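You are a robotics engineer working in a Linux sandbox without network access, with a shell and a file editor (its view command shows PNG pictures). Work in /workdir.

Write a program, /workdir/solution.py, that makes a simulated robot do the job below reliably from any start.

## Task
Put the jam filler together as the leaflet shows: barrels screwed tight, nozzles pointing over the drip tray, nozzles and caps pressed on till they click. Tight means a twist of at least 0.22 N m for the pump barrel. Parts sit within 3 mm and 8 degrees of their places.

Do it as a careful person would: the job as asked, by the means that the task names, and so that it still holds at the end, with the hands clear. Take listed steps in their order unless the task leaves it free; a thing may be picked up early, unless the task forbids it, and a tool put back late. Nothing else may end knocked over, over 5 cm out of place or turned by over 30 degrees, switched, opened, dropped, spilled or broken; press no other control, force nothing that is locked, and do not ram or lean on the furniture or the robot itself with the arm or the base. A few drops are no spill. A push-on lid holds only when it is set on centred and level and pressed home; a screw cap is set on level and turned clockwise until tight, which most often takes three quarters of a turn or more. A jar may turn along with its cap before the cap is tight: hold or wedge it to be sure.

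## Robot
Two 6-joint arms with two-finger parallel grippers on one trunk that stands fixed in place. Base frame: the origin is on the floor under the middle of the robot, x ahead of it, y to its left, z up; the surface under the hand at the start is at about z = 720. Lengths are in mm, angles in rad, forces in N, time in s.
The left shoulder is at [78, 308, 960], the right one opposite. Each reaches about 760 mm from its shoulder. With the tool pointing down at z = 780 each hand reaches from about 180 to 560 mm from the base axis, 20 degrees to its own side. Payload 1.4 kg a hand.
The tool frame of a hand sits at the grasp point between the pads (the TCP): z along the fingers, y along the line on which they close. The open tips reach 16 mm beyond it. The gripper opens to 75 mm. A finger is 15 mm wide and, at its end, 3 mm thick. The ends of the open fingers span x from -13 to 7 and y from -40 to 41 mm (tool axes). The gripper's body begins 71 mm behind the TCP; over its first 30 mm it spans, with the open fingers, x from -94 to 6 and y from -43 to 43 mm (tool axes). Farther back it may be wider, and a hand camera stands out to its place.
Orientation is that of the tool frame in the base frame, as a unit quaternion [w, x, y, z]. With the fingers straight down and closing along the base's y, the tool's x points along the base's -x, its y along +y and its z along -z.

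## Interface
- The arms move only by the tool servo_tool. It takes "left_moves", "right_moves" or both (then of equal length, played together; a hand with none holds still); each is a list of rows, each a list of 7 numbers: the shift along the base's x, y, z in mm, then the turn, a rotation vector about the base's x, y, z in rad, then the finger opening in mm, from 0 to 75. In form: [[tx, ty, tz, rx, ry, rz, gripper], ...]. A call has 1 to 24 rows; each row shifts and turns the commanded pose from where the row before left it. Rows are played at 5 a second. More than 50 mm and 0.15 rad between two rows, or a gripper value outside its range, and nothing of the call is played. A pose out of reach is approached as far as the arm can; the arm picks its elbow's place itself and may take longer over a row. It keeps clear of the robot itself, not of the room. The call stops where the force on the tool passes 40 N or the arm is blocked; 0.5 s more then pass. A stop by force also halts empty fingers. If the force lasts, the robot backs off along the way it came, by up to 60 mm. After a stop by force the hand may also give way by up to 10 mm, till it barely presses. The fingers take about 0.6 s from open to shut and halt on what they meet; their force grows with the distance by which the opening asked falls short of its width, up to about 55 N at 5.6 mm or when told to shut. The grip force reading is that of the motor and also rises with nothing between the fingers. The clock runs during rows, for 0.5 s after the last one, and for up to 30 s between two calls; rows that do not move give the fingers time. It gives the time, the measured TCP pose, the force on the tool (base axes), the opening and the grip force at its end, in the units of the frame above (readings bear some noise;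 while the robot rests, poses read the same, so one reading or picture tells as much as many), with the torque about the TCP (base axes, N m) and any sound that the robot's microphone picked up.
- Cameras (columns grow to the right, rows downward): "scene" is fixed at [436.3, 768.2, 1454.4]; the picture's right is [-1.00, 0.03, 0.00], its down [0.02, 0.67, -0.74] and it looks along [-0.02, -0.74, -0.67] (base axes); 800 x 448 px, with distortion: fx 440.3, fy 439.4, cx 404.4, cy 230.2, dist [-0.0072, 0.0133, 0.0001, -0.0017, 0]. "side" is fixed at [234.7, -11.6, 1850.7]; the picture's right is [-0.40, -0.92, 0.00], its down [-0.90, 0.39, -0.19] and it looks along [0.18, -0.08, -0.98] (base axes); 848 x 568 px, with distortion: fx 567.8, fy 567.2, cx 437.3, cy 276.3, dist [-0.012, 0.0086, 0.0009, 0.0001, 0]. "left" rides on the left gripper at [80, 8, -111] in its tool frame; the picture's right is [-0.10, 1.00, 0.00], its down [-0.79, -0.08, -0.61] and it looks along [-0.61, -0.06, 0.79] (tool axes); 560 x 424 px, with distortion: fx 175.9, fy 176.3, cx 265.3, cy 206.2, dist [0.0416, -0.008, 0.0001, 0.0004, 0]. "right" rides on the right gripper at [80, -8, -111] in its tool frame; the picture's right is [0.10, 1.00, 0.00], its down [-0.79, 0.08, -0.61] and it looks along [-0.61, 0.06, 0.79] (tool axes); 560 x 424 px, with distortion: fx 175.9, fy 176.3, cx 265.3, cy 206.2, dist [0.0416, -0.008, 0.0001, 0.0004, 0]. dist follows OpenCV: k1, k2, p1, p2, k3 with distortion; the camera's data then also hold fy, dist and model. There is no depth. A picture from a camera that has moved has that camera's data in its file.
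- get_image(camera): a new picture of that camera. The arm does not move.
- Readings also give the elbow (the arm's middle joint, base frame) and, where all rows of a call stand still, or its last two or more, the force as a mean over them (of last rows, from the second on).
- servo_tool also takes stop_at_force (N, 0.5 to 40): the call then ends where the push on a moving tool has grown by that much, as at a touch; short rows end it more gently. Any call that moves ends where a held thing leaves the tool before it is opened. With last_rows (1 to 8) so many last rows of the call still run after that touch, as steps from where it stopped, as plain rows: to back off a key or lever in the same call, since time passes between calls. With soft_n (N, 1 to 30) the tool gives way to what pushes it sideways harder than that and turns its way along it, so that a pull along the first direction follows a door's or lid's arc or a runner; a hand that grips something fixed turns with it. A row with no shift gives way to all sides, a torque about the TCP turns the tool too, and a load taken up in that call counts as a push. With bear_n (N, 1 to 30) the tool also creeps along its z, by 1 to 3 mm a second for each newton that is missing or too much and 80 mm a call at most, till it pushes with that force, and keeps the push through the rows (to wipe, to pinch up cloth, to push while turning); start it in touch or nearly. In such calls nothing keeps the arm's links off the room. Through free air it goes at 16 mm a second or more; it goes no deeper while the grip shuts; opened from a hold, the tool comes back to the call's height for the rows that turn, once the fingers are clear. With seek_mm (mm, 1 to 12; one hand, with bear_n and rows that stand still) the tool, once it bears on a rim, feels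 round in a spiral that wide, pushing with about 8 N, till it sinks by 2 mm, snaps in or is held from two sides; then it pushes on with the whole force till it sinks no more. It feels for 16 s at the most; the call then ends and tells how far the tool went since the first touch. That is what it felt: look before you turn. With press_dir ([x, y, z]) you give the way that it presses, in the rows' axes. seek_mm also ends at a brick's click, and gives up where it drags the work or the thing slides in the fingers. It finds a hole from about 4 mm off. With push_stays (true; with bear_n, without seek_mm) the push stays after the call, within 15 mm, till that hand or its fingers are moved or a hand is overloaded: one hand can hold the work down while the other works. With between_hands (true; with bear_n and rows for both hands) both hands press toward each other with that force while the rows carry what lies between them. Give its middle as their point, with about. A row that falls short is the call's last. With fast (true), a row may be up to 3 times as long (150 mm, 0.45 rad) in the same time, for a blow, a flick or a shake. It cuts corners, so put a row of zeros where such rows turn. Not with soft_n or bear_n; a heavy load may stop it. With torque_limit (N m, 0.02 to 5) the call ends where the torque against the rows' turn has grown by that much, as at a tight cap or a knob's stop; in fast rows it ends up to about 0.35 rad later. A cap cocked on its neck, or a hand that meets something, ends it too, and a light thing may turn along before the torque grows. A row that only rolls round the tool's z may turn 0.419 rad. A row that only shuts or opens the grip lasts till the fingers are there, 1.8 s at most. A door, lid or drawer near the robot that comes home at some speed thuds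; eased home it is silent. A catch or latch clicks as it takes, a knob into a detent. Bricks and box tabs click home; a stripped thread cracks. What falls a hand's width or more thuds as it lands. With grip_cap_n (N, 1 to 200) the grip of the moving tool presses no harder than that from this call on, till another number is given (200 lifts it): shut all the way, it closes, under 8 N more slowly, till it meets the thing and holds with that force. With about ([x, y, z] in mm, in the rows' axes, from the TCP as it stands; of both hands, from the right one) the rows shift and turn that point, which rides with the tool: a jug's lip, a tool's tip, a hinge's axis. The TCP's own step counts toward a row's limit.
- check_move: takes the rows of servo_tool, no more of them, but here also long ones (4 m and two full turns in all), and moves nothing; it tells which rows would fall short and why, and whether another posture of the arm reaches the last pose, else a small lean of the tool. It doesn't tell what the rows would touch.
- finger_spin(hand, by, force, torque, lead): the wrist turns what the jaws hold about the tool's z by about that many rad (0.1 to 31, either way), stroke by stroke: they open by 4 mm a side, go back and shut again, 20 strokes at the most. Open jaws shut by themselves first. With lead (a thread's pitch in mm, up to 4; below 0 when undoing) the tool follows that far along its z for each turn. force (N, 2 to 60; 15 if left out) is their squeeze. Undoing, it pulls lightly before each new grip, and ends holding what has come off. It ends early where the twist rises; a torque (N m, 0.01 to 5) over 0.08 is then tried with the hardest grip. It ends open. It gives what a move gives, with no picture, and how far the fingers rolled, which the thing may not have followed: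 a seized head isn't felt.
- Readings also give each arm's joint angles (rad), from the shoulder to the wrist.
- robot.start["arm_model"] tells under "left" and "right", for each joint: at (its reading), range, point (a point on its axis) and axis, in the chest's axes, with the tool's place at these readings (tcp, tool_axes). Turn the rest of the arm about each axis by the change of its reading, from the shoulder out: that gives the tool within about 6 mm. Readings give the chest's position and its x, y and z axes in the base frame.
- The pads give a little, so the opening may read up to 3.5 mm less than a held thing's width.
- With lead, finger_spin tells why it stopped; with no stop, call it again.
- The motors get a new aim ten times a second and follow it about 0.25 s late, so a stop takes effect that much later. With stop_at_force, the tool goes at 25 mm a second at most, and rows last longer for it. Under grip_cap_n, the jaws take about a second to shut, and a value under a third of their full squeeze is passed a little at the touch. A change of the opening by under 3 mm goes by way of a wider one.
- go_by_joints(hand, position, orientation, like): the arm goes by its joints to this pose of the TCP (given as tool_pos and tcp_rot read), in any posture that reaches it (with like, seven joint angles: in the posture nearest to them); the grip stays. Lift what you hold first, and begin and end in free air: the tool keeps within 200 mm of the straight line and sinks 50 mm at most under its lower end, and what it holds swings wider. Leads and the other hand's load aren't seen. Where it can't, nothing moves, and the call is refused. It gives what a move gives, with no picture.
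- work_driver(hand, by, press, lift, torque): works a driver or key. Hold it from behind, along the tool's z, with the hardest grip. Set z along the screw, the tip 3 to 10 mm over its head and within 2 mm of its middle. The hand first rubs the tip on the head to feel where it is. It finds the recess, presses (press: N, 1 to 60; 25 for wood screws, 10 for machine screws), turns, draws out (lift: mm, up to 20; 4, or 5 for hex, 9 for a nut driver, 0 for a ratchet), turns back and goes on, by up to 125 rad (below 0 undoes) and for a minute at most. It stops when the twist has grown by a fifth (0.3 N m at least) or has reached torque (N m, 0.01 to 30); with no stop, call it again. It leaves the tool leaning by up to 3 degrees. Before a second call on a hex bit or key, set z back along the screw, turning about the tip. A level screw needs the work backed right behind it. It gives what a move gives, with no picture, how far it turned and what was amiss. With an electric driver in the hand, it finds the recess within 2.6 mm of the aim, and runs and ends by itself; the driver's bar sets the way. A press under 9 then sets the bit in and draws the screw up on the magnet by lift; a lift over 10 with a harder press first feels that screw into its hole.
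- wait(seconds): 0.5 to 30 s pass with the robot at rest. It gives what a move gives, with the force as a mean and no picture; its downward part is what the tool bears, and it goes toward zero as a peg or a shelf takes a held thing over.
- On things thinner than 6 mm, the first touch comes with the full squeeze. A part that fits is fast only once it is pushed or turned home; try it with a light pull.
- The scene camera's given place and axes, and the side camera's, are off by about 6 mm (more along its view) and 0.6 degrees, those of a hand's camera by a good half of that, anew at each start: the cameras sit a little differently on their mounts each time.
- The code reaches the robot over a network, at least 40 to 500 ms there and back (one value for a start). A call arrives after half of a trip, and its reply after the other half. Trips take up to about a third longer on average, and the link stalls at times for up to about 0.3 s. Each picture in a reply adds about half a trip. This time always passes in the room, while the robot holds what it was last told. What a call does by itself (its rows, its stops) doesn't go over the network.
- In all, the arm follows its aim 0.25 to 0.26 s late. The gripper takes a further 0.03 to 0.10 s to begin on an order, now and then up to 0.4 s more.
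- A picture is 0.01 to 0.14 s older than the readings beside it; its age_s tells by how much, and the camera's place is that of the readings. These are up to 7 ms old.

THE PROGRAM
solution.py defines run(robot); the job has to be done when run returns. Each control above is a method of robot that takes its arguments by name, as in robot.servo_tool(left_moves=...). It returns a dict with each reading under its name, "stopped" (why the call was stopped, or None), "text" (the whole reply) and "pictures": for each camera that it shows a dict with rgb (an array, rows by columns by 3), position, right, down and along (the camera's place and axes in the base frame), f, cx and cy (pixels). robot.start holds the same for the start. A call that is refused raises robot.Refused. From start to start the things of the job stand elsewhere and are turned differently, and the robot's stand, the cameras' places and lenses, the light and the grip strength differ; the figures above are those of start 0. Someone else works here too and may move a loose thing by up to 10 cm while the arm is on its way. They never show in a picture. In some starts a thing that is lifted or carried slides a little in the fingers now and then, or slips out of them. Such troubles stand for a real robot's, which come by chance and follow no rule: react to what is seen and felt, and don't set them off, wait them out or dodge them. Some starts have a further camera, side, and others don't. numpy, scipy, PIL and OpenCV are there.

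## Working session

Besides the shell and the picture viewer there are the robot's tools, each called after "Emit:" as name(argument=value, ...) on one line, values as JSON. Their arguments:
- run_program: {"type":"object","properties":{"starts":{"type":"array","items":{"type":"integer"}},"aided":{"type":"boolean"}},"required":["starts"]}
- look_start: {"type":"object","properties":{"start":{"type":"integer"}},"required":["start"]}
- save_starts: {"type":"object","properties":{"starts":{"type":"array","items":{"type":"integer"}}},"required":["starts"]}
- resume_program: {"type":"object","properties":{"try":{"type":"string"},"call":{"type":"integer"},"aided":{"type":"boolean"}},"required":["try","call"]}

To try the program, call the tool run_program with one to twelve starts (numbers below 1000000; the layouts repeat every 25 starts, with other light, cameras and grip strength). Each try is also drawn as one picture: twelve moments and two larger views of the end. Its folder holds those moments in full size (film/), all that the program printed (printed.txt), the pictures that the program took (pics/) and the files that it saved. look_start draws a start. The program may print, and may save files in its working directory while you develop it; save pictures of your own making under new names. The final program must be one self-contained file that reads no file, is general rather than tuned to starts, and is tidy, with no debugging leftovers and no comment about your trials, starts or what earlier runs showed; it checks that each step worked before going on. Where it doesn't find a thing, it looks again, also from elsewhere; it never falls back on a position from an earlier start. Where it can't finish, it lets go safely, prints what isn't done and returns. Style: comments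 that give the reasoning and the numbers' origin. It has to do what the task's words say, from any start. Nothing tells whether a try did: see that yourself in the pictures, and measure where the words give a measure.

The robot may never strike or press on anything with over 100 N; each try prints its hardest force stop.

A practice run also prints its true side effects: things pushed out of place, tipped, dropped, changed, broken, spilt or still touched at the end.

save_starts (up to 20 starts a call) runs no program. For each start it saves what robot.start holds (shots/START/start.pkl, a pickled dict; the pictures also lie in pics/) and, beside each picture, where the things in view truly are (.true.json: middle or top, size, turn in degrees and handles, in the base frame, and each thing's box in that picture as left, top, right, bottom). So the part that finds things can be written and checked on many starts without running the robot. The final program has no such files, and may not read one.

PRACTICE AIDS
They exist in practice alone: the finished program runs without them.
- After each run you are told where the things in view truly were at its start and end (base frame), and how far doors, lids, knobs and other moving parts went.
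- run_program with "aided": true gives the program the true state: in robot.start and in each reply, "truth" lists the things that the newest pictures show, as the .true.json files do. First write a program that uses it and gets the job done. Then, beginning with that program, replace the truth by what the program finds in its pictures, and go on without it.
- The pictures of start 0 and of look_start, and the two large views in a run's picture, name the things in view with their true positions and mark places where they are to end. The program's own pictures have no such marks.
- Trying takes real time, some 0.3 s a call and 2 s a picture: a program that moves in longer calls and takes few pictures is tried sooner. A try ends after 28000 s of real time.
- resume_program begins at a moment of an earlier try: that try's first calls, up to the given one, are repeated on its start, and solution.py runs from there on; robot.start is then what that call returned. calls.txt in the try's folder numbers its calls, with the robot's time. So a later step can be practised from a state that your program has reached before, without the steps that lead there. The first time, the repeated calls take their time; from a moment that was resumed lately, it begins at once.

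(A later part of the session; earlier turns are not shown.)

View /tmp/a.png

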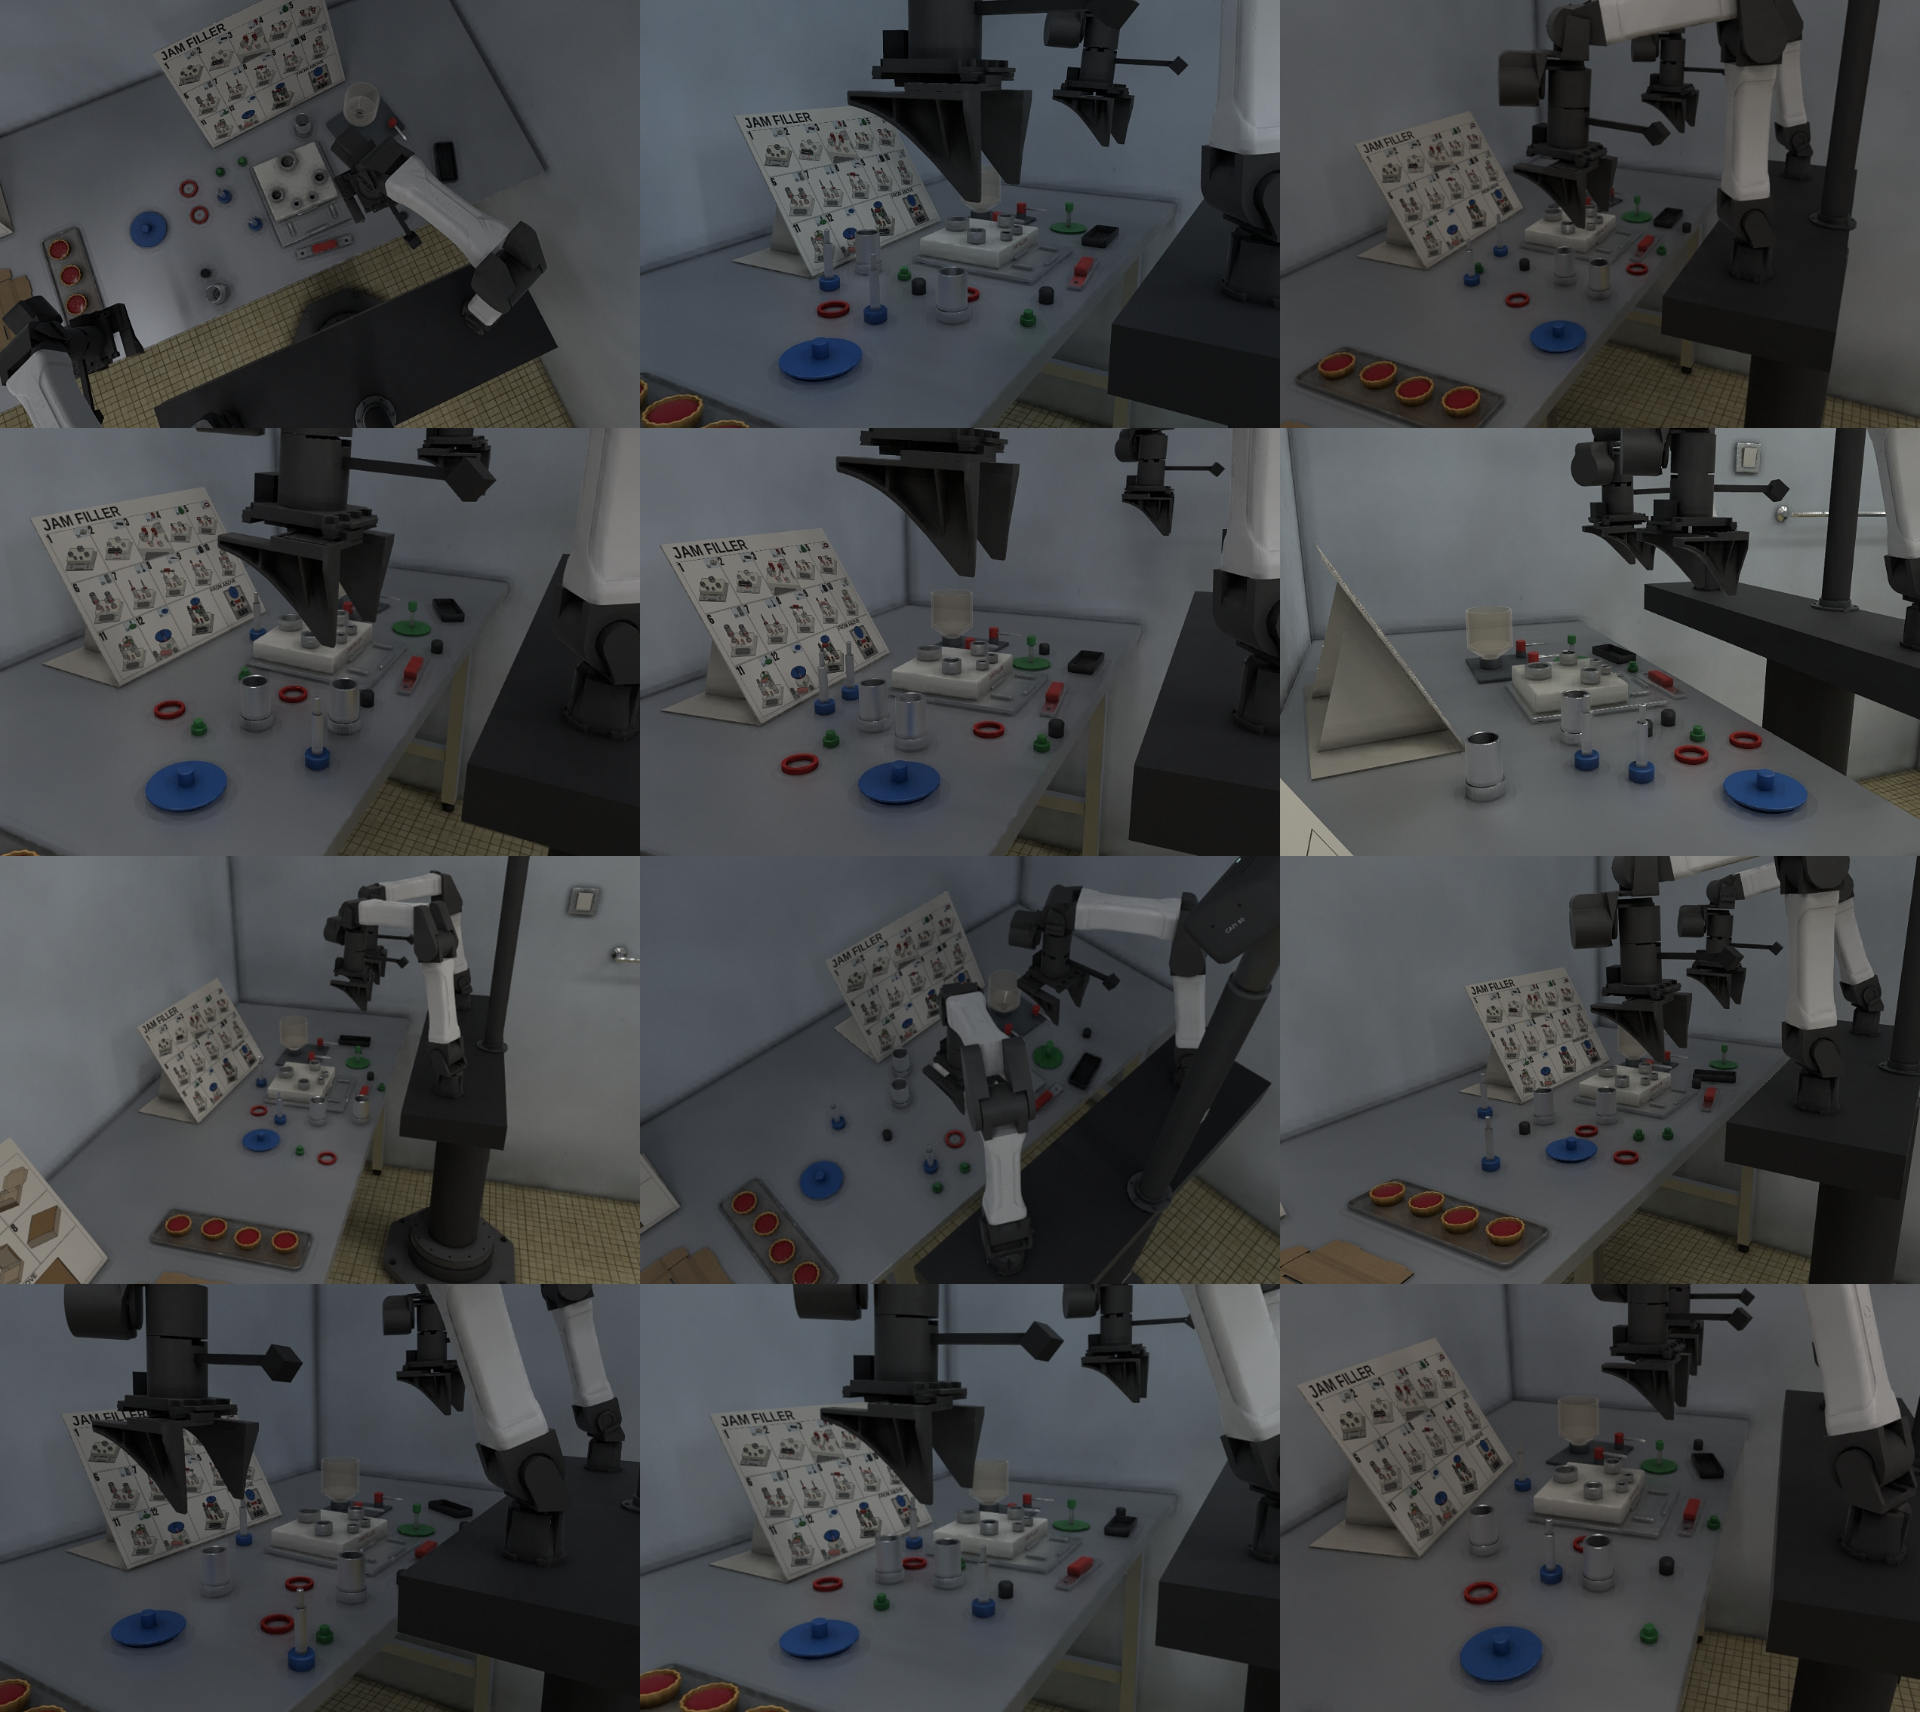

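Emit:
look_start(start=10)

```text
time_s: 0.0
left_tool_pos: [341.1, 506.9, 953.3]
left_tcp_rot: [0.002, -0.004, 1.0, 0.004]
left_ft_force: [0.7, -0.2, -0.1]
left_torque: [-0.03, 0.0, -0.03]
left_width: 75.2
left_grasp_force: 0.1
left_joint angles: [-0.565, 0.436, 0.0, 1.396, 1.302, 1.578, -0.555]
left_elbow: [171.2, 368.4, 1199.3]
right_tool_pos: [303.3, -138.6, 1008.9]
right_tcp_rot: [0.001, -0.005, 1.0, 0.005]
right_ft_force: [-1.2, 0.5, -0.5]
right_torque: [0.01, 0.01, -0.03]
right_width: 75.2
right_grasp_force: 0.0
right_joint angles: [0.508, 0.222, 0.0, 1.463, 1.45, 1.564, 0.499]
right_elbow: [125.9, -263.1, 1218.9]
chest position: [-0.1, 0.1, 960.0]
chest axes: [[1.0, 0.0, 0.0], [0.0, 1.0, 0.0], [0.0, 0.0, 1.0]]
pictures: runs/003_start10/pics/000_scene.png, runs/003_start10/pics/000_right.png, runs/003_start10/pics/000_left.png, runs/003_start10/pics/000_side.png
```

```bash
cd /workdir; python3 -c "
import pickle,cv2,numpy as np,json,glob
d=pickle.load(open(f'shots/4/start.pkl','rb'))
im=d['pictures']['side']['rgb'][:,:,::-1]
im=np.clip(im*1.8,0,255).astype(np.uint8)
cv2.imwrite('/tmp/b.png',cv2.resize(im[120:520,20:660],None,fx=3,fy=3,interpolation=cv2.INTER_CUBIC))
"
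```

```text
(no output)
```

View /tmp/b.png

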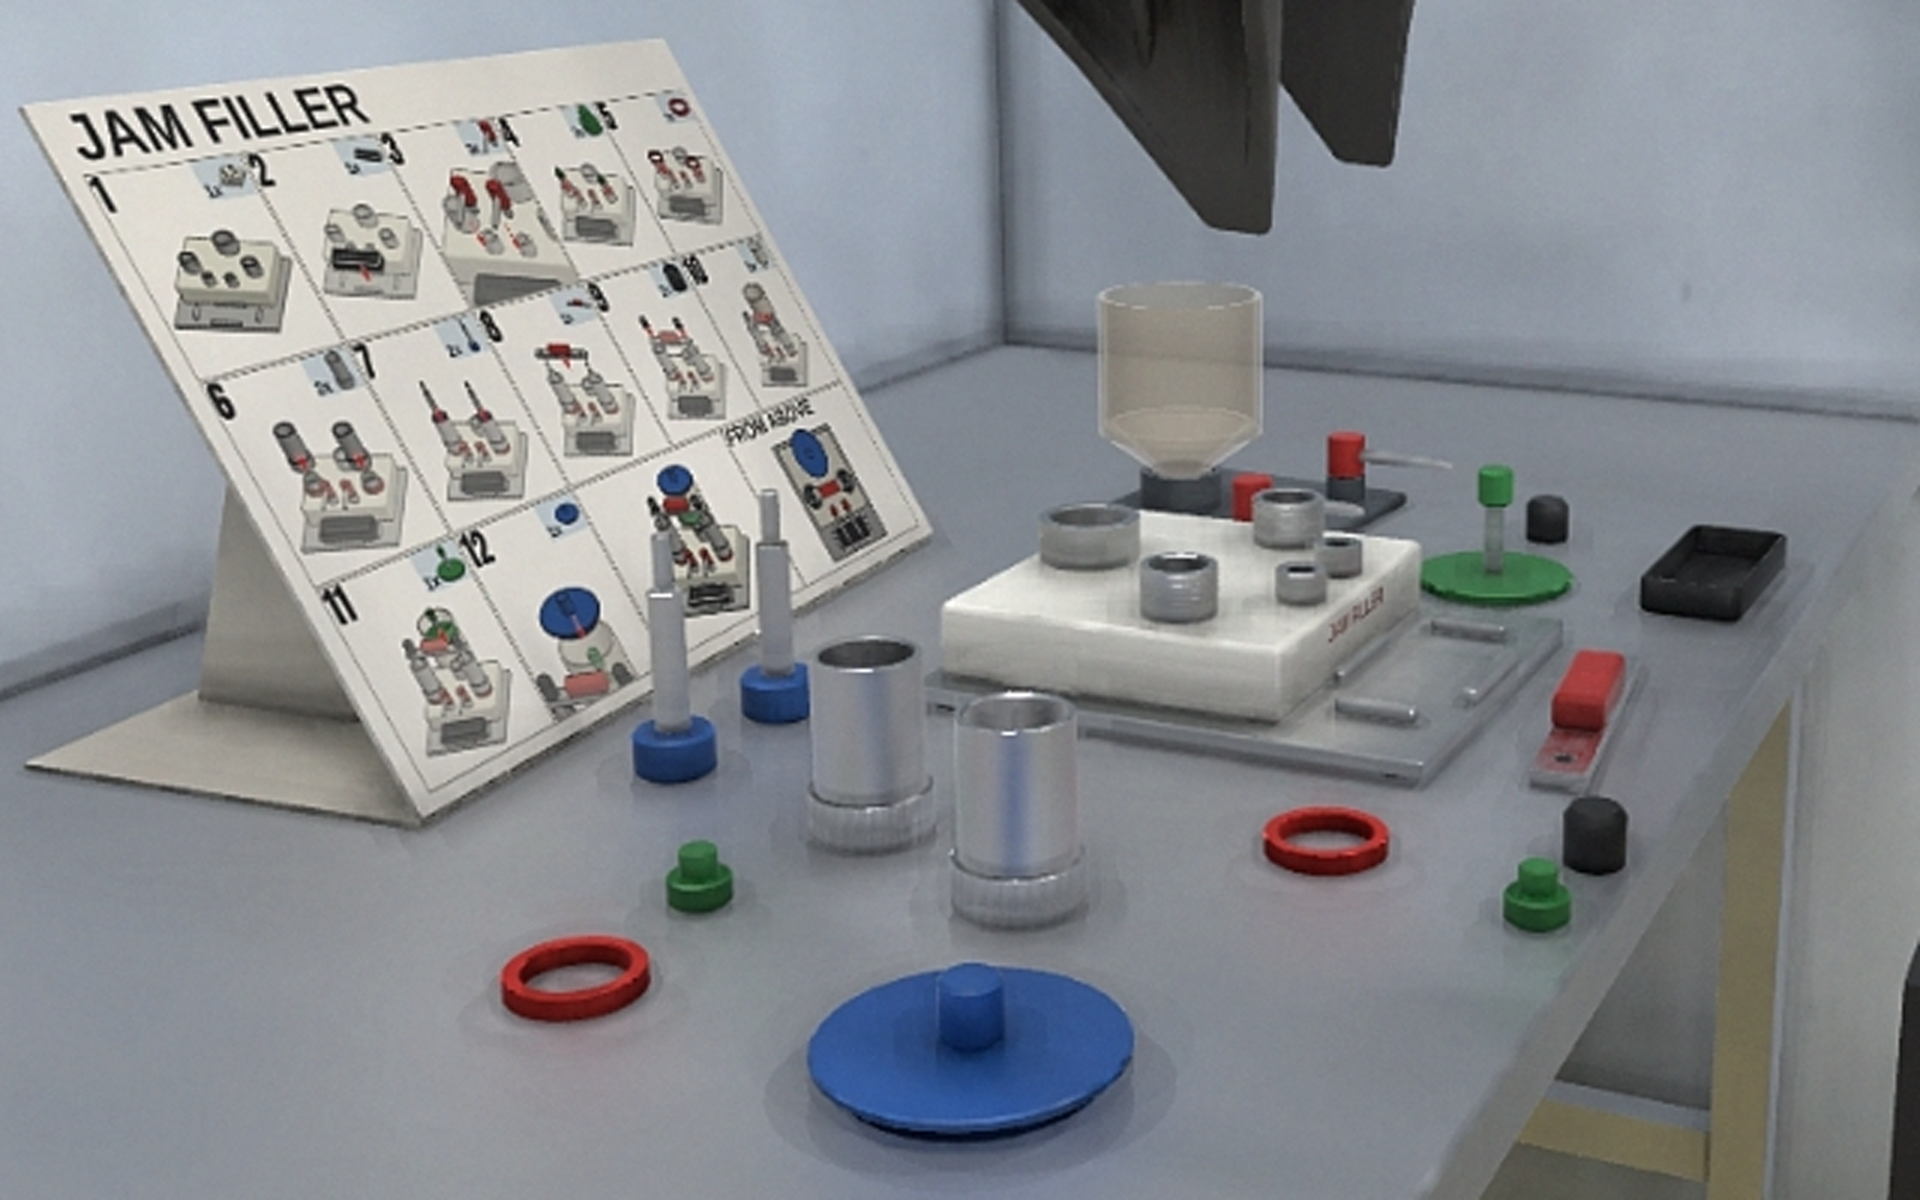

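View /workdir/runs/003_start10/pics/000_scene.png

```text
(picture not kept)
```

```bash
cd /workdir; ls -R runs | head -30; cat shots/10/pics/000_scene.true.json | python3 -m json.tool | grep -A5 '"name"' | tr -d '\n ' | sed 's/--/\n/g'
```

```text
runs:
003_start10

runs/003_start10:
pics

runs/003_start10/pics:
000_left.json
000_left.png
000_right.json
000_right.png
000_scene.json
000_scene.png
000_side.json
000_side.png
"name":"driptray","centre":[347.0,-225.0,729.0],
"name":"pumpvalve","centre":[534.0,138.0,730.0],
"name":"sealring","centre":[613.0,157.0,724.0],
"name":"piston","centre":[672.0,64.0,769.0],
"name":"pumpvalve","centre":[553.0,333.0,730.0],
"name":"sealring","centre":[679.0,301.0,724.0],
"name":"piston","centre":[415.0,286.0,769.0],
"name":"pushbar","centre":[342.0,79.0,732.0],
"name":"jamhopper","centre":[652.0,-225.0,787.0],
"name":"followerplate","centre":[449.0,-206.0,750.0],
"name":"hopperlid","centre":[554.0,459.0,736.0],
"name":"pumpbarrel","centre":[515.0,210.0,755.0],
"name":"pistoncap","centre":[414.0,214.0,731.0],
"name":"fillingnozzle","centre":[546.0,-178.0,747.0],
"name":"pumpbarrel","centre":[610.0,232.0,755.0],
"name":"pistoncap","centre":[374.0,-336.0,731.0],
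```

```bash
mkdir -p /workdir/dev && cd /workdir && cat > solution.py <<'EOF'
import numpy as np, pickle, time, os, sys
from scipy.spatial.transform import Rotation as Rot
LOG=[]
def q2R(q): return Rot.from_quat([q[1],q[2],q[3],q[0]]).as_matrix()
DOWN=np.diag([-1.,1,-1])
def run(robot):
    print(os.getcwd(), os.listdir('.'), os.path.exists('/workdir/dev'), os.cpu_count(), [a for a in dir(robot) if not a.startswith('_')])
    st={'r':robot.start}
    cmd={h:(np.array(robot.start[h+'_tool_pos']),q2R(robot.start[h+'_tcp_rot'])) for h in('left','right')}
    def go(h,p,R,g=75):
        p0,R0=cmd[h]; d=np.array(p)-p0; rv=Rot.from_matrix(R@R0.T).as_rotvec()
        n=int(max(1,np.ceil(np.linalg.norm(d)/40),np.ceil(np.linalg.norm(rv)/0.14)))
        t=time.time()
        r=robot.servo_tool(**{h+'_moves':[[*map(float,d/n),*map(float,rv/n),g]]*n})
        cmd[h]=(np.array(p,float),R); st['r']=r
        print('go',h,np.round(p),n,'->',r[h+'_tool_pos'],np.round(np.degrees(Rot.from_matrix(q2R(r[h+'_tcp_rot'])@R.T).as_rotvec()),1),r[h+'_ft_force'],r['stopped'],list(r.get('pictures',{})),r['time_s'],round(time.time()-t,2))
        LOG.append(('go',r)); return r
    def pic(c):
        t=time.time(); r=robot.get_image(camera=c); LOG.append(('pic',r)); print('pic',c,round(time.time()-t,2),r.get('time_s')); return r
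    r=go('right',[400,-150,950],DOWN); print(r['text']); print(r.keys())
    r=pic('right'); print(r['text']); print(r.keys())
    r=robot.check_move(right_moves=[[500,0,0,0,0,0,75]]); print(r)
    Ry=lambda a:Rot.from_rotvec([0,a,0]).as_matrix()
    go('right',[450,0,930],DOWN); pic('right')
    go('right',[500,0,880],DOWN); pic('right')
    go('right',[560,0,900],Ry(-0.5)@DOWN); pic('right')
    go('right',[640,0,930],Ry(-0.8)@DOWN); pic('right')
    go('right',[700,0,930],Ry(-1.0)@DOWN); pic('right')
    go('right',[700,-80,930],Ry(-1.0)@DOWN); pic('right')
    pic('side'); pic('scene')
    pickle.dump(LOG,open('log.pkl','wb'))
EOF
```

```text
(no output)
```

Emit:
run_program(starts=[0], aided=true)

```text
start 0: the program ran to its end; ended at 11 s after 17 calls; force stops 0; side effects: none; picture: runs/004_start0/film.png
truly, at the start (base frame, mm): drip tray middle [428.0, -446.0, 729.0], turned 161.0 degrees; pump valve middle [651.0, 127.0, 730.0], turned 143.0 degrees; seal ring middle [562.0, 221.0, 724.0], turned 20.0 degrees; piston middle [477.0, 92.0, 769.0], turned -19.0 degrees; pump valve middle [653.0, 61.0, 730.0], turned 76.0 degrees; seal ring middle [642.0, 222.0, 724.0], turned -45.0 degrees; piston middle [580.0, 140.0, 769.0], turned 22.0 degrees; push bar middle [349.0, -51.0, 732.0], turned -97.0 degrees; jam hopper middle [643.0, -284.0, 787.0], turned -77.0 degrees; follower plate middle [419.0, -278.0, 750.0], turned 171.0 degrees; hopper lid middle [578.0, 357.0, 736.0], turned -137.0 degrees; pump barrel middle [674.0, -129.0, 755.0], turned -10.0 degrees; piston cap middle [410.0, 259.0, 731.0], turned -8.0 degrees; filling nozzle middle [531.0, -253.0, 747.0], turned -77.0 degrees; pump barrel middle [347.0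, 246.0, 755.0], turned -29.0 degrees; piston cap middle [340.0, -274.0, 731.0], turned 107.0 degrees
truly, at the end (base frame, mm): drip tray middle [428.0, -446.0, 729.0], turned 161.0 degrees; pump valve middle [651.0, 127.0, 730.0], turned 143.0 degrees; seal ring middle [562.0, 221.0, 724.0], turned 20.0 degrees; piston middle [477.0, 92.0, 769.0], turned -19.0 degrees; pump valve middle [653.0, 61.0, 730.0], turned 76.0 degrees; seal ring middle [642.0, 222.0, 724.0], turned -45.0 degrees; piston middle [580.0, 140.0, 769.0], turned 22.0 degrees; push bar middle [349.0, -51.0, 732.0], turned -97.0 degrees; jam hopper middle [643.0, -284.0, 787.0], turned -77.0 degrees; follower plate middle [419.0, -278.0, 750.0], turned 171.0 degrees; hopper lid middle [578.0, 357.0, 736.0], turned -137.0 degrees; pump barrel middle [674.0, -129.0, 755.0], turned -10.0 degrees; piston cap middle [410.0, 259.0, 731.0], turned -8.0 degrees; filling nozzle middle [531.0, -253.0, 747.0], turned -77.0 degrees; pump barrel middle [347.0, 246.0, 755.0], turned -29.0 degrees; piston cap middle [340.0, -274.0, 731.0], turned 107.0 degrees
, 'foot_top_z': [720.0, 818.0]}, {'name': 'pump valve', 'centre': [653.0, 61.0, 730.0], 'size': [23.0, 23.0, 20.0], 'yaw': 76.0, 'tilt': 0, 'foot_top_z': [720.0, 740.0]}, {'name': 'seal ring', 'centre': [642.0, 222.0, 724.0], 'size': [46.0, 46.0, 8.0], 'yaw': -45.0, 'tilt': 0, 'foot_top_z': [720.0, 728.0]}, {'name': 'piston', 'centre': [580.0, 140.0, 769.0], 'size': [33.0, 33.0, 98.0], 'yaw': 22.0, 'tilt': 0, 'foot_top_z': [720.0, 818.0]}, {'name': 'push bar', 'centre': [349.0, -51.0, 732.0], 'size': [150.0, 22.0, 24.0], 'yaw': -97.0, 'tilt': 0, 'foot_top_z': [720.0, 744.0]}, {'name': 'jam hopper', 'centre': [643.0, -284.0, 787.0], 'size': [91.0, 91.0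, 118.0], 'yaw': -77.0, 'tilt': 0, 'foot_top_z': [728.0, 846.0]}, {'name': 'follower plate', 'centre': [419.0, -278.0, 750.0], 'size': [80.0, 80.0, 60.0], 'yaw': 171.0, 'tilt': 0, 'foot_top_z': [720.0, 780.0]}, {'name': 'hopper lid', 'centre': [578.0, 357.0, 736.0], 'size': [96.0, 96.0, 32.0], 'yaw': -137.0, 'tilt': 0, 'foot_top_z': [720.0, 752.0]}, {'name': 'pump barrel', 'centre': [674.0, -129.0, 755.0], 'size': [47.0, 47.0, 70.0], 'yaw': -10.0, 'tilt': 0, 'foot_top_z': [720.0, 790.0]}, {'name': 'piston cap', 'centre': [410.0, 259.0, 731.0], 'size': [23.0, 23.0, 22.0], 'yaw': -8.0, 'tilt': 0, 'foot_top_z': [720.0, 742.0]}, {'name': 'filling nozzle', 'centre': [531.0, -253.0, 747.0], 'size': [21.0, 74.0, 34.0], 'yaw': -77.0, 'tilt': 0, 'foot_top_z': [730.0, 764.0]}, {'name': 'pump barrel', 'centre': [347.0, 246.0, 755.0], 'size': [47.0, 47.0, 70.0], 'yaw': -29.0, 'tilt': 0, 'foot_top_z': [720.0, 790.0]}, {'name': 'piston cap', 'centre': [340.0, -274.0, 731.0], 'size': [23.0, 23.0, 22.0], 'yaw': 107.0, 'tilt': 0, 'foot_top_z': [720.0, 742.0]}], 'pictures': {}}
go right [450   0 930] 4 -> [429.1, -70.9, 940.5] [ 0.5 -0.3  0.8] [2.3, 1.5, 0.4] None [] 2.9 0.54
pic right 0.73 None
go right [500   0 880] 2 -> [455.9, -71.6, 906.4] [ 0.3 -0.1 -0.5] [0.1, 0.0, -0.1] None [] 4.3 0.52
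pic right 0.75 None
go right [560   0 900] 4 -> [509.3, -72.7, 919.6] [ 0.4  2.2 -0. ] [3.6, 1.9, 1.4] None [] 6.0 0.63
pic right 1.14 None
go right [640   0 930] 3 -> [591.3, -72.7, 952.1] [ 0.9  1.2 -0.1] [-4.1, -1.4, -0.5] None [] 7.6 0.56
pic right 0.74 None
go right [700   0 930] 2 -> [648.9, -72.5, 946.4] [0.4 1.5 0.2] [-3.6, -1.8, -0.8] None [] 9.0 0.51
pic right 0.72 None
go right [700 -80 930] 2 -> [654.0, -155.4, 944.3] [-0.2  0.7 -1.3] [3.0, 0.3, 1.3] None [] 10.3 0.51
pic right 0.67 None
pic side 1.03 None
pic scene 0.8 None
```

```bash
cd /workdir; ls -R runs/004_start0; cut -c1-700 runs/004_start0/printed.txt | head -70; cat runs/004_start0/calls.txt | cut -c1-200
```

```text
runs/004_start0:
calls.txt
film
film.png
log.pkl
pics
printed.txt
solution.py

runs/004_start0/film:
00_0s.png
01_0s.png
02_6s.png
03_6s.png
04_6s.png
05_6s.png
06_11s.png
07_11s.png
08_11s.png
09_11s.png
10_11s.png
11_11s.png

runs/004_start0/pics:
000_left.json
000_left.png
000_right.json
000_right.png
000_scene.json
000_scene.png
000_side.json
000_side.png
002_right.json
002_right.png
005_right.json
005_right.png
007_right.json
007_right.png
010_right.json
010_right.png
012_right.json
012_right.png
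014_right.json
014_right.png
016_right.json
016_right.png
017_side.json
017_side.png
018_scene.json
018_scene.png
/workdir/runs/004_start0 ['.link', 'solution.py', 'printed.txt', 'pics'] True 2 ['Refused', 'start']
go right [ 400 -150  950] 2 -> [403.8, -147.3, 951.0] [ 0.8 -1.3  0.9] [-2.0, -0.7, 0.2] None [] 1.1 0.57
time_s: 1.1
left_tool_pos: [282.5, 423.3, 951.9]
left_tcp_rot: [-0.007, -0.004, 1.0, 0.002]
left_ft_force: [0.7, 0.7, 0.9]
left_torque: [0.01, 0.03, -0.01]
left_width: 74.9
left_grasp_force: 0.1
left_joint angles: [-0.429, 0.099, 0.0, 1.836, 1.216, 1.58, -0.421]
left_elbow: [102.2, 317.2, 1225.3]
right_tool_pos: [403.8, -147.3, 951.0]
right_tcp_rot: [0.011, -0.008, 1.0, 0.007]
right_ft_force: [-2.0, -0.7, 0.2]
right_torque: [0.01, -0.01, 0.01]
right_width: 75.2
right_grasp_force: 0.0
right_joint angles: [0.374, 0.552, 0.0, 1.229, 1.333, 1.566, 0.358]
right_elbow: [208.6, -241.7, 1186.0]
right joints allow a turn about the tool's z of: [1.745, -2.443]
chest position: [0.0, -0.1, 960.0]
chest axes: [[1.0, 0.0, 0.0], [0.0, 1.0, 0.0], [0.0, 0.0, 1.0]]
dict_keys(['stopped', 'text', 'time_s', 'left_tool_pos', 'left_tcp_rot', 'left_ft_force', 'left_torque', 'left_width', 'left_grasp_force', 'left_joint angles', 'left_elbow', 'right_tool_pos', 'right_tcp_rot', 'right_ft_force', 'right_torque', 'right_width', 'right_grasp_force', 'right_joint angles', 'right_elbow', "right joints allow a turn about the tool's z of", 'chest position', 'chest axes', 'truth', 'pictures'])
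pic right 0.93 None
taken
dict_keys(['stopped', 'text', 'taken', 'truth', 'pictures'])
{'stopped': None, 'text': 'right hand would fall short: row 1 (row 1: joint 4 at its end (1 is at the shoulder); short by 448.0 mm and 0.0 rad; no clear posture reaches the last pose from here)', 'right hand would fall short': 'row 1 (row 1: joint 4 at its end (1 is at the shoulder); short by 448.0 mm and 0.0 rad; no clear posture reaches the last pose from here)', 'truth': [{'name': 'drip tray', 'centre': [428.0, -446.0, 729.0], 'size': [110.0, 50.0, 18.0], 'yaw': 161.0, 'tilt': 0, 'foot_top_z': [720.0, 738.0]}, {'name': 'pump valve', 'centre': [651.0, 127.0, 730.0], 'size': [23.0, 23.0, 20.0], 'yaw': 143.0, 'tilt': 0, 'foot_top_z': [720.0, 740.0]}, {'name': 'seal ring', 'centre': [562.0, 2
go right [450   0 930] 4 -> [429.1, -70.9, 940.5] [ 0.5 -0.3  0.8] [2.3, 1.5, 0.4] None [] 2.9 0.54
pic right 0.73 None
go right [500   0 880] 2 -> [455.9, -71.6, 906.4] [ 0.3 -0.1 -0.5] [0.1, 0.0, -0.1] None [] 4.3 0.52
pic right 0.75 None
go right [560   0 900] 4 -> [509.3, -72.7, 919.6] [ 0.4  2.2 -0. ] [3.6, 1.9, 1.4] None [] 6.0 0.63
pic right 1.14 None
go right [640   0 930] 3 -> [591.3, -72.7, 952.1] [ 0.9  1.2 -0.1] [-4.1, -1.4, -0.5] None [] 7.6 0.56
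pic right 0.74 None
go right [700   0 930] 2 -> [648.9, -72.5, 946.4] [0.4 1.5 0.2] [-3.6, -1.8, -0.8] None [] 9.0 0.51
pic right 0.72 None
go right [700 -80 930] 2 -> [654.0, -155.4, 944.3] [-0.2  0.7 -1.3] [3.0, 0.3, 1.3] None [] 10.3 0.51
pic right 0.67 None
pic side 1.03 None
pic scene 0.8 None
1 1.1 s servo_tool
2 1.2 s get_image
3 1.5 s check_move
4 2.9 s servo_tool
5 3.0 s get_image
6 4.3 s servo_tool
7 4.5 s get_image
8 6.0 s servo_tool
9 6.2 s get_image
10 7.6 s servo_tool
11 7.8 s get_image
12 9.0 s servo_tool
13 9.2 s get_image
14 10.3 s servo_tool
15 10.5 s get_image
16 10.8 s get_image
17 11.0 s get_image
```

```bash
cd /workdir; python3 -c "
import pickle
L=pickle.load(open('runs/004_start0/log.pkl','rb'))
for k,r in L:
    if k=='go': print([l for l in r['text'].split('\n') if not l.startswith(('left','chest'))]); print()
"; ls -la runs/004_start0
```

```text
['time_s: 1.1', 'right_tool_pos: [403.8, -147.3, 951.0]', 'right_tcp_rot: [0.011, -0.008, 1.0, 0.007]', 'right_ft_force: [-2.0, -0.7, 0.2]', 'right_torque: [0.01, -0.01, 0.01]', 'right_width: 75.2', 'right_grasp_force: 0.0', 'right_joint angles: [0.374, 0.552, 0.0, 1.229, 1.333, 1.566, 0.358]', 'right_elbow: [208.6, -241.7, 1186.0]', "right joints allow a turn about the tool's z of: [1.745, -2.443]"]

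['time_s: 2.9', 'right_tool_pos: [429.1, -70.9, 940.5]', 'right_tcp_rot: [0.003, -0.007, 1.0, 0.004]', 'right_ft_force: [2.3, 1.5, 0.4]', 'right_torque: [0.02, -0.03, 0.03]', 'right_width: 75.2', 'right_grasp_force: 0.0', 'right_joint angles: [0.506, 0.88, 0.0, 0.721, 1.531, 1.566, 0.492]', 'right_elbow: [253.0, -191.9, 1129.2]', 'right hand out of reach, approached as far as the arm can: row 3 (row 3: joint 4 at its end (1 is at the shoulder); short by 36.0 mm and 0.0 rad)', "right joints allow a turn about the tool's z of: [1.571, -0.175]"]

['time_s: 4.3', 'right_tool_pos: [455.9, -71.6, 906.4]', 'right_tcp_rot: [0.001, 0.004, 1.0, 0.003]', 'right_ft_force: [0.1, 0.0, -0.1]', 'right_torque: [-0.01, 0.03, -0.01]', 'right_width: 75.2', 'right_grasp_force: 0.0', 'right_joint angles: [0.476, 1.038, 0.0, 0.562, 1.536, 1.566, 0.485]', 'right_elbow: [278.5, -187.6, 1092.3]', 'right hand out of reach, approached as far as the arm can: row 2 (row 2: joint 4 at its end (1 is at the shoulder); short by 24.0 mm and 0.0 rad)', "right joints allow a turn about the tool's z of: [1.571, -0.175]"]

['time_s: 6.0', 'right_tool_pos: [509.3, -72.7, 919.6]', 'right_tcp_rot: [0.229, 0.001, 0.974, 0.003]', 'right_ft_force: [3.6, 1.9, 1.4]', 'right_torque: [0.0, 0.01, -0.01]', 'right_width: 75.2', 'right_grasp_force: 0.1', 'right_joint angles: [0.499, 0.703, 0.0, 1.131, 0.895, 1.782, 0.457]', 'right_elbow: [229.5, -208.6, 1161.5]', "right joints allow a turn about the tool's z of: [1.571, -2.618]"]

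['time_s: 7.6', 'right_tool_pos: [591.3, -72.7, 952.1]', 'right_tcp_rot: [0.38, 0.004, 0.925, 0.007]', 'right_ft_force: [-4.1, -1.4, -0.5]', 'right_torque: [0.04, 0.06, 0.0]', 'right_width: 75.2', 'right_grasp_force: 0.1', 'right_joint angles: [0.468, 0.74, 0.0, 1.065, 0.609, 1.885, 0.356]', 'right_elbow: [235.0, -211.6, 1154.0]', "right joints allow a turn about the tool's z of: [1.745, -2.443]"]

['time_s: 9.0', 'right_tool_pos: [648.9, -72.5, 946.4]', 'right_tcp_rot: [0.468, 0.0, 0.884, 0.004]', 'right_ft_force: [-3.6, -1.8, -0.8]', 'right_torque: [-0.01, 0.05, 0.02]', 'right_width: 75.2', 'right_grasp_force: 0.1', 'right_joint angles: [0.443, 0.838, 0.0, 1.035, 0.34, 1.929, 0.265]', 'right_elbow: [254.4, -203.5, 1137.5]', "right joints allow a turn about the tool's z of: [1.745, -2.269]"]

['time_s: 10.3', 'right_tool_pos: [654.0, -155.4, 944.3]', 'right_tcp_rot: [0.474, 0.009, 0.88, -0.007]', 'right_ft_force: [3.0, 0.3, 1.3]', 'right_torque: [-0.03, 0.02, -0.02]', 'right_width: 75.2', 'right_grasp_force: 0.0', 'right_joint angles: [0.298, 0.714, 0.0, 1.276, 0.188, 1.84, 0.178]', 'right_elbow: [246.1, -242.4, 1159.4]', "right joints allow a turn about the tool's z of: [1.92, -2.269]"]

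total 8212
drwxr-xr-x 4 agent agent    4096 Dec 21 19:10 .
drwxr-xr-x 4 agent agent    4096 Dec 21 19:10 ..
-rw-r--r-- 1 agent agent     326 Jan  1  1970 calls.txt
drwxr-xr-x 2 agent agent    4096 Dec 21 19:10 film
-rw-r--r-- 1 agent agent  811989 Jan  1  1970 film.png
-rw-r--r-- 1 agent agent 7560974 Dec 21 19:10 log.pkl
drwxr-xr-x 2 agent agent    4096 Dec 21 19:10 pics
-rw-r--r-- 1 agent agent    4871 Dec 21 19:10 printed.txt
-rw-r--r-- 1 agent agent    1883 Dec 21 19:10 solution.py
```

```bash
cd /workdir; python3 -c "
import cv2,numpy as np
ims=[cv2.imread(f'runs/004_start0/pics/{n:03d}_right.png') for n in (2,5,7,10,12,14)]
a=np.vstack([np.hstack(ims[:3]),np.hstack(ims[3:])])
cv2.imwrite('/tmp/a.png',np.clip(a*1.7,0,255).astype(np.uint8))"
```

```text
(no output)
```

View /tmp/a.png

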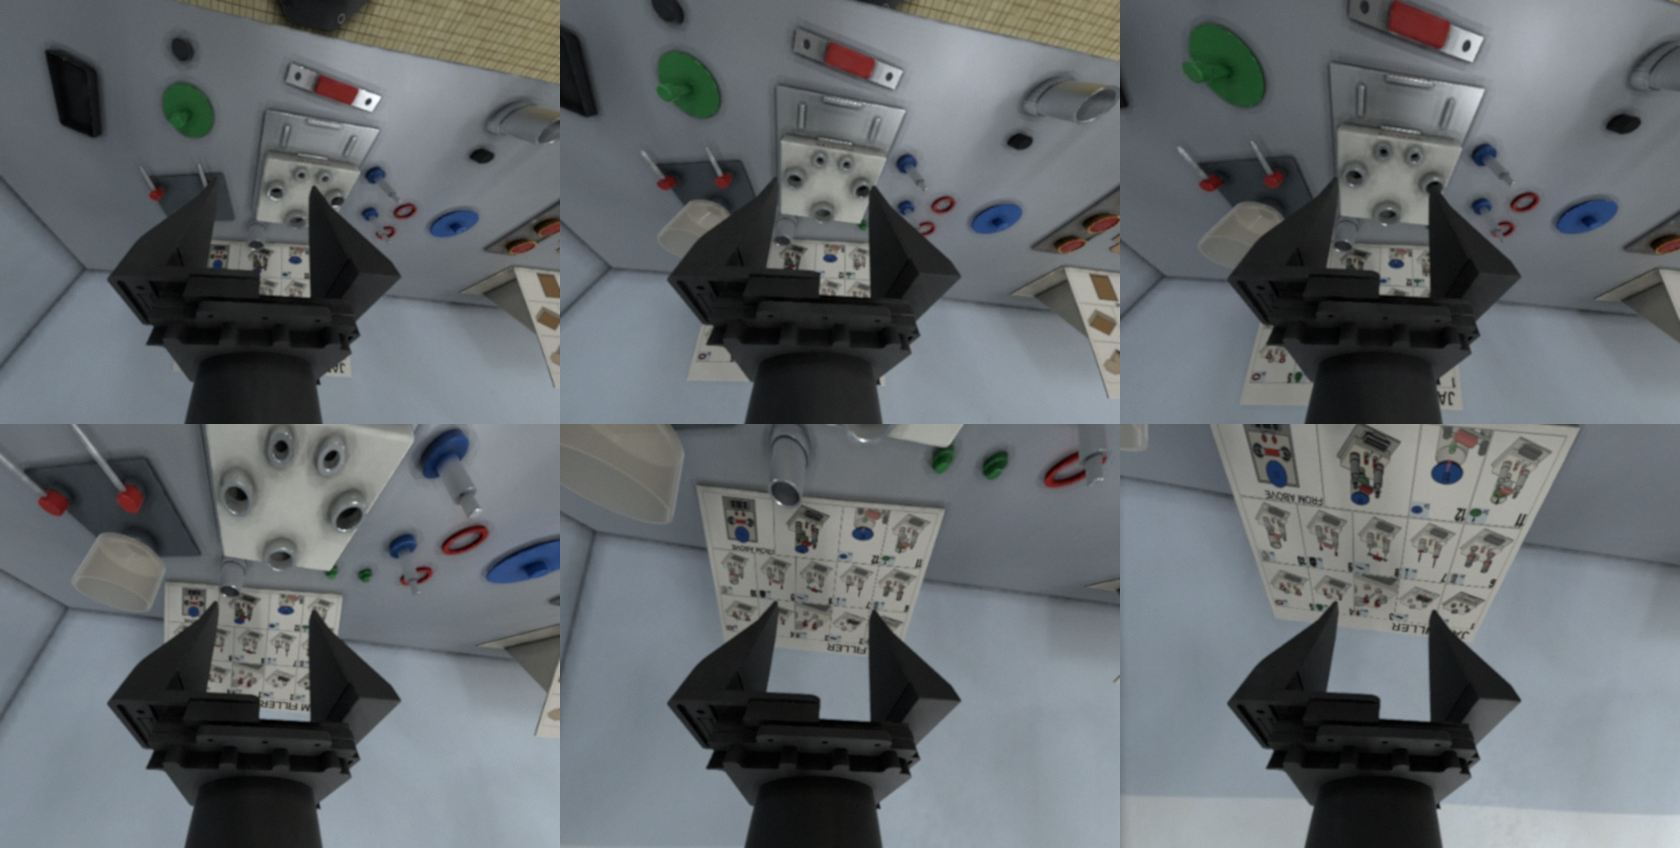

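```bash
cd /workdir/dev; cat > k0.py <<'EOF'
import pickle,numpy as np
from scipy.spatial.transform import Rotation as Rot
np.set_printoptions(precision=3,suppress=True,linewidth=150)
def q2R(q): return Rot.from_quat([q[1],q[2],q[3],q[0]]).as_matrix()
for s in (0,1,2,5,9):
  d=pickle.load(open(f'../shots/{s}/start.pkl','rb'))
  for h in ('left','right'):
    m=d['arm_model'][h]
    P=np.array(m['point']);A=np.array(m['axis']);at=np.array(m['at']);tcp=np.array(m['tcp']);T=np.array(m['tool_axes'])
    # unwind to reference
    ref=np.array([0,0,0,np.pi/2,np.pi/2,np.pi/2,0])
    R=np.eye(3);t=np.zeros(3);out=[]
    for i in range(7):
        if i==2: continue
        out.append((R@P[i]+t,R@A[i]))
        Ri=Rot.from_rotvec(A[i]/np.linalg.norm(A[i])*(ref[i]-at[i])).as_matrix()
        t=t+R@(P[i]-Ri@P[i]); R=R@Ri
    print(s,h,[np.round(p,1).tolist() for p,a in out],R@tcp+t)
    if s==0: print([np.round(a,3).tolist() for p,a in out]); print(R@T.T); print(R@T)
    p=d['pictures'][h]; Rt=q2R(d[h+'_tcp_rot'])
    print('   cam',Rt.T@(p['position']-d[h+'_tool_pos']),Rt.T@p['right'],Rt.T@p['along'],p['f'],p['fy'],p['cx'],p['cy'],p['dist'])
EOF
python3 k0.py
```

```text
0 left [[60.0, 300.0, -40.9], [80.0, 300.0, -0.0], [80.0, 300.0, 264.0], [324.9, 300.0, 324.0], [364.5, 300.0, 250.0], [325.0, 300.0, 214.7]] [280.981 299.995  83.7  ]
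[[0.0, 0.0, -1.0], [-0.0, 1.0, 0.0], [-0.0, 1.0, -0.0], [-0.0, 1.0, 0.0], [1.0, -0.0, 0.0], [-0.0, 0.0, 1.0]]
[[-1.  0.  0.]
 [ 0.  1. -0.]
 [ 0. -0. -1.]]
[[-1.    -0.     0.026]
 [ 0.     1.    -0.   ]
 [-0.026 -0.    -1.   ]]
   cam [  81.5      7.49  -110.542] [-0.098  0.995  0.001] [-0.609 -0.06   0.791] 175.9 176.3 265.3 206.2 [ 0.042 -0.008  0.     0.     0.   ]
0 right [[60.0, -300.0, -40.9], [80.1, -300.0, -0.0], [80.1, -299.9, 264.0], [325.0, -300.0, 324.0], [364.5, -300.0, 250.0], [325.0, -300.0, 214.7]] [ 280.968 -300.037   83.711]
[[0.0, 0.0, 1.0], [0.0, 1.0, 0.0], [0.0, 1.0, -0.0], [0.0, 1.0, -0.0], [-1.0, 0.0, 0.0], [-0.0, -0.0, -1.0]]
[[-1.  0. -0.]
 [ 0.  1. -0.]
 [ 0.  0. -1.]]
[[-1.     0.    -0.009]
 [ 0.     1.     0.   ]
 [ 0.009  0.    -1.   ]]
   cam [  80.156   -8.816 -110.299] [ 0.098  0.995 -0.001] [-0.609  0.06   0.791] 175.9 176.3 265.3 206.2 [ 0.042 -0.008  0.     0.     0.   ]
1 left [[60.0, 300.0, -40.9], [80.0, 299.9, 0.0], [80.0, 299.9, 264.0], [325.0, 300.0, 324.0], [364.6, 300.0, 250.0], [325.0, 300.0, 214.7]] [280.995 299.976  83.676]
   cam [  81.284    8.033 -110.318] [-0.096  0.995 -0.002] [-0.611 -0.058  0.79 ] 175.9 176.3 265.3 206.2 [ 0.042 -0.008  0.     0.     0.   ]
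1 right [[60.0, -300.0, -40.9], [80.0, -300.0, 0.0], [80.0, -300.0, 263.9], [325.0, -300.0, 323.9], [364.5, -300.0, 249.9], [325.0, -300.0, 214.6]] [ 281.068 -300.017   83.712]
   cam [  80.855   -8.55  -110.356] [ 0.098  0.995 -0.001] [-0.61   0.061  0.79 ] 175.9 176.3 265.3 206.2 [ 0.042 -0.008  0.     0.     0.   ]
2 left [[60.0, 300.0, -40.9], [80.0, 300.0, 0.0], [80.1, 300.0, 264.0], [325.0, 300.0, 324.0], [364.5, 300.0, 250.0], [325.0, 300.0, 214.7]] [281.015 299.942  83.669]
   cam [  79.184    8.422 -111.023] [-0.098  0.995  0.002] [-0.608 -0.062  0.792] 175.9 176.3 265.3 206.2 [ 0.042 -0.008  0.     0.     0.   ]
2 right [[60.0, -300.0, -40.9], [80.0, -299.9, 0.0], [80.0, -300.0, 264.0], [325.0, -300.0, 324.0], [364.5, -300.0, 249.9], [325.0, -299.9, 214.7]] [ 281.    -299.919   83.682]
   cam [  79.763   -7.207 -109.541] [0.098 0.995 0.002] [-0.609  0.059  0.791] 175.9 176.3 265.3 206.2 [ 0.042 -0.008  0.     0.     0.   ]
5 left [[60.0, 300.0, -40.9], [80.0, 299.9, 0.0], [80.0, 300.0, 264.0], [325.0, 300.0, 324.0], [364.5, 300.1, 250.0], [325.0, 300.0, 214.7]] [281.019 299.973  83.661]
   cam [  80.823    7.345 -110.906] [-0.1    0.995  0.002] [-0.61  -0.063  0.79 ] 175.9 176.3 265.3 206.2 [ 0.042 -0.008  0.     0.     0.   ]
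5 right [[60.0, -300.0, -40.9], [80.0, -300.0, 0.0], [80.0, -299.9, 264.0], [325.0, -299.9, 324.0], [364.4, -300.0, 250.0], [325.0, -300.0, 214.7]] [ 281.011 -300.024   83.745]
   cam [  79.931   -8.375 -110.694] [ 0.098  0.995 -0.   ] [-0.61  0.06  0.79] 175.9 176.3 265.3 206.2 [ 0.042 -0.008  0.     0.     0.   ]
9 left [[60.0, 300.0, -40.9], [80.0, 300.0, -0.0], [80.0, 300.0, 264.0], [325.0, 300.0, 324.1], [364.5, 300.0, 250.1], [325.0, 300.0, 214.8]] [280.993 300.019  83.715]
   cam [  79.393    8.943 -110.738] [-0.096  0.995  0.001] [-0.609 -0.06   0.791] 175.9 176.3 265.3 206.2 [ 0.042 -0.008  0.     0.     0.   ]
9 right [[60.0, -300.0, -40.9], [80.0, -299.9, 0.0], [79.9, -300.0, 264.0], [325.0, -300.0, 324.0], [364.5, -300.0, 250.0], [325.0, -300.0, 214.7]] [ 281.006 -300.021   83.719]
   cam [  80.546   -7.691 -110.409] [ 0.098  0.995 -0.001] [-0.609  0.061  0.791] 175.9 176.3 265.3 206.2 [ 0.042 -0.008  0.     0.     0.   ]
```

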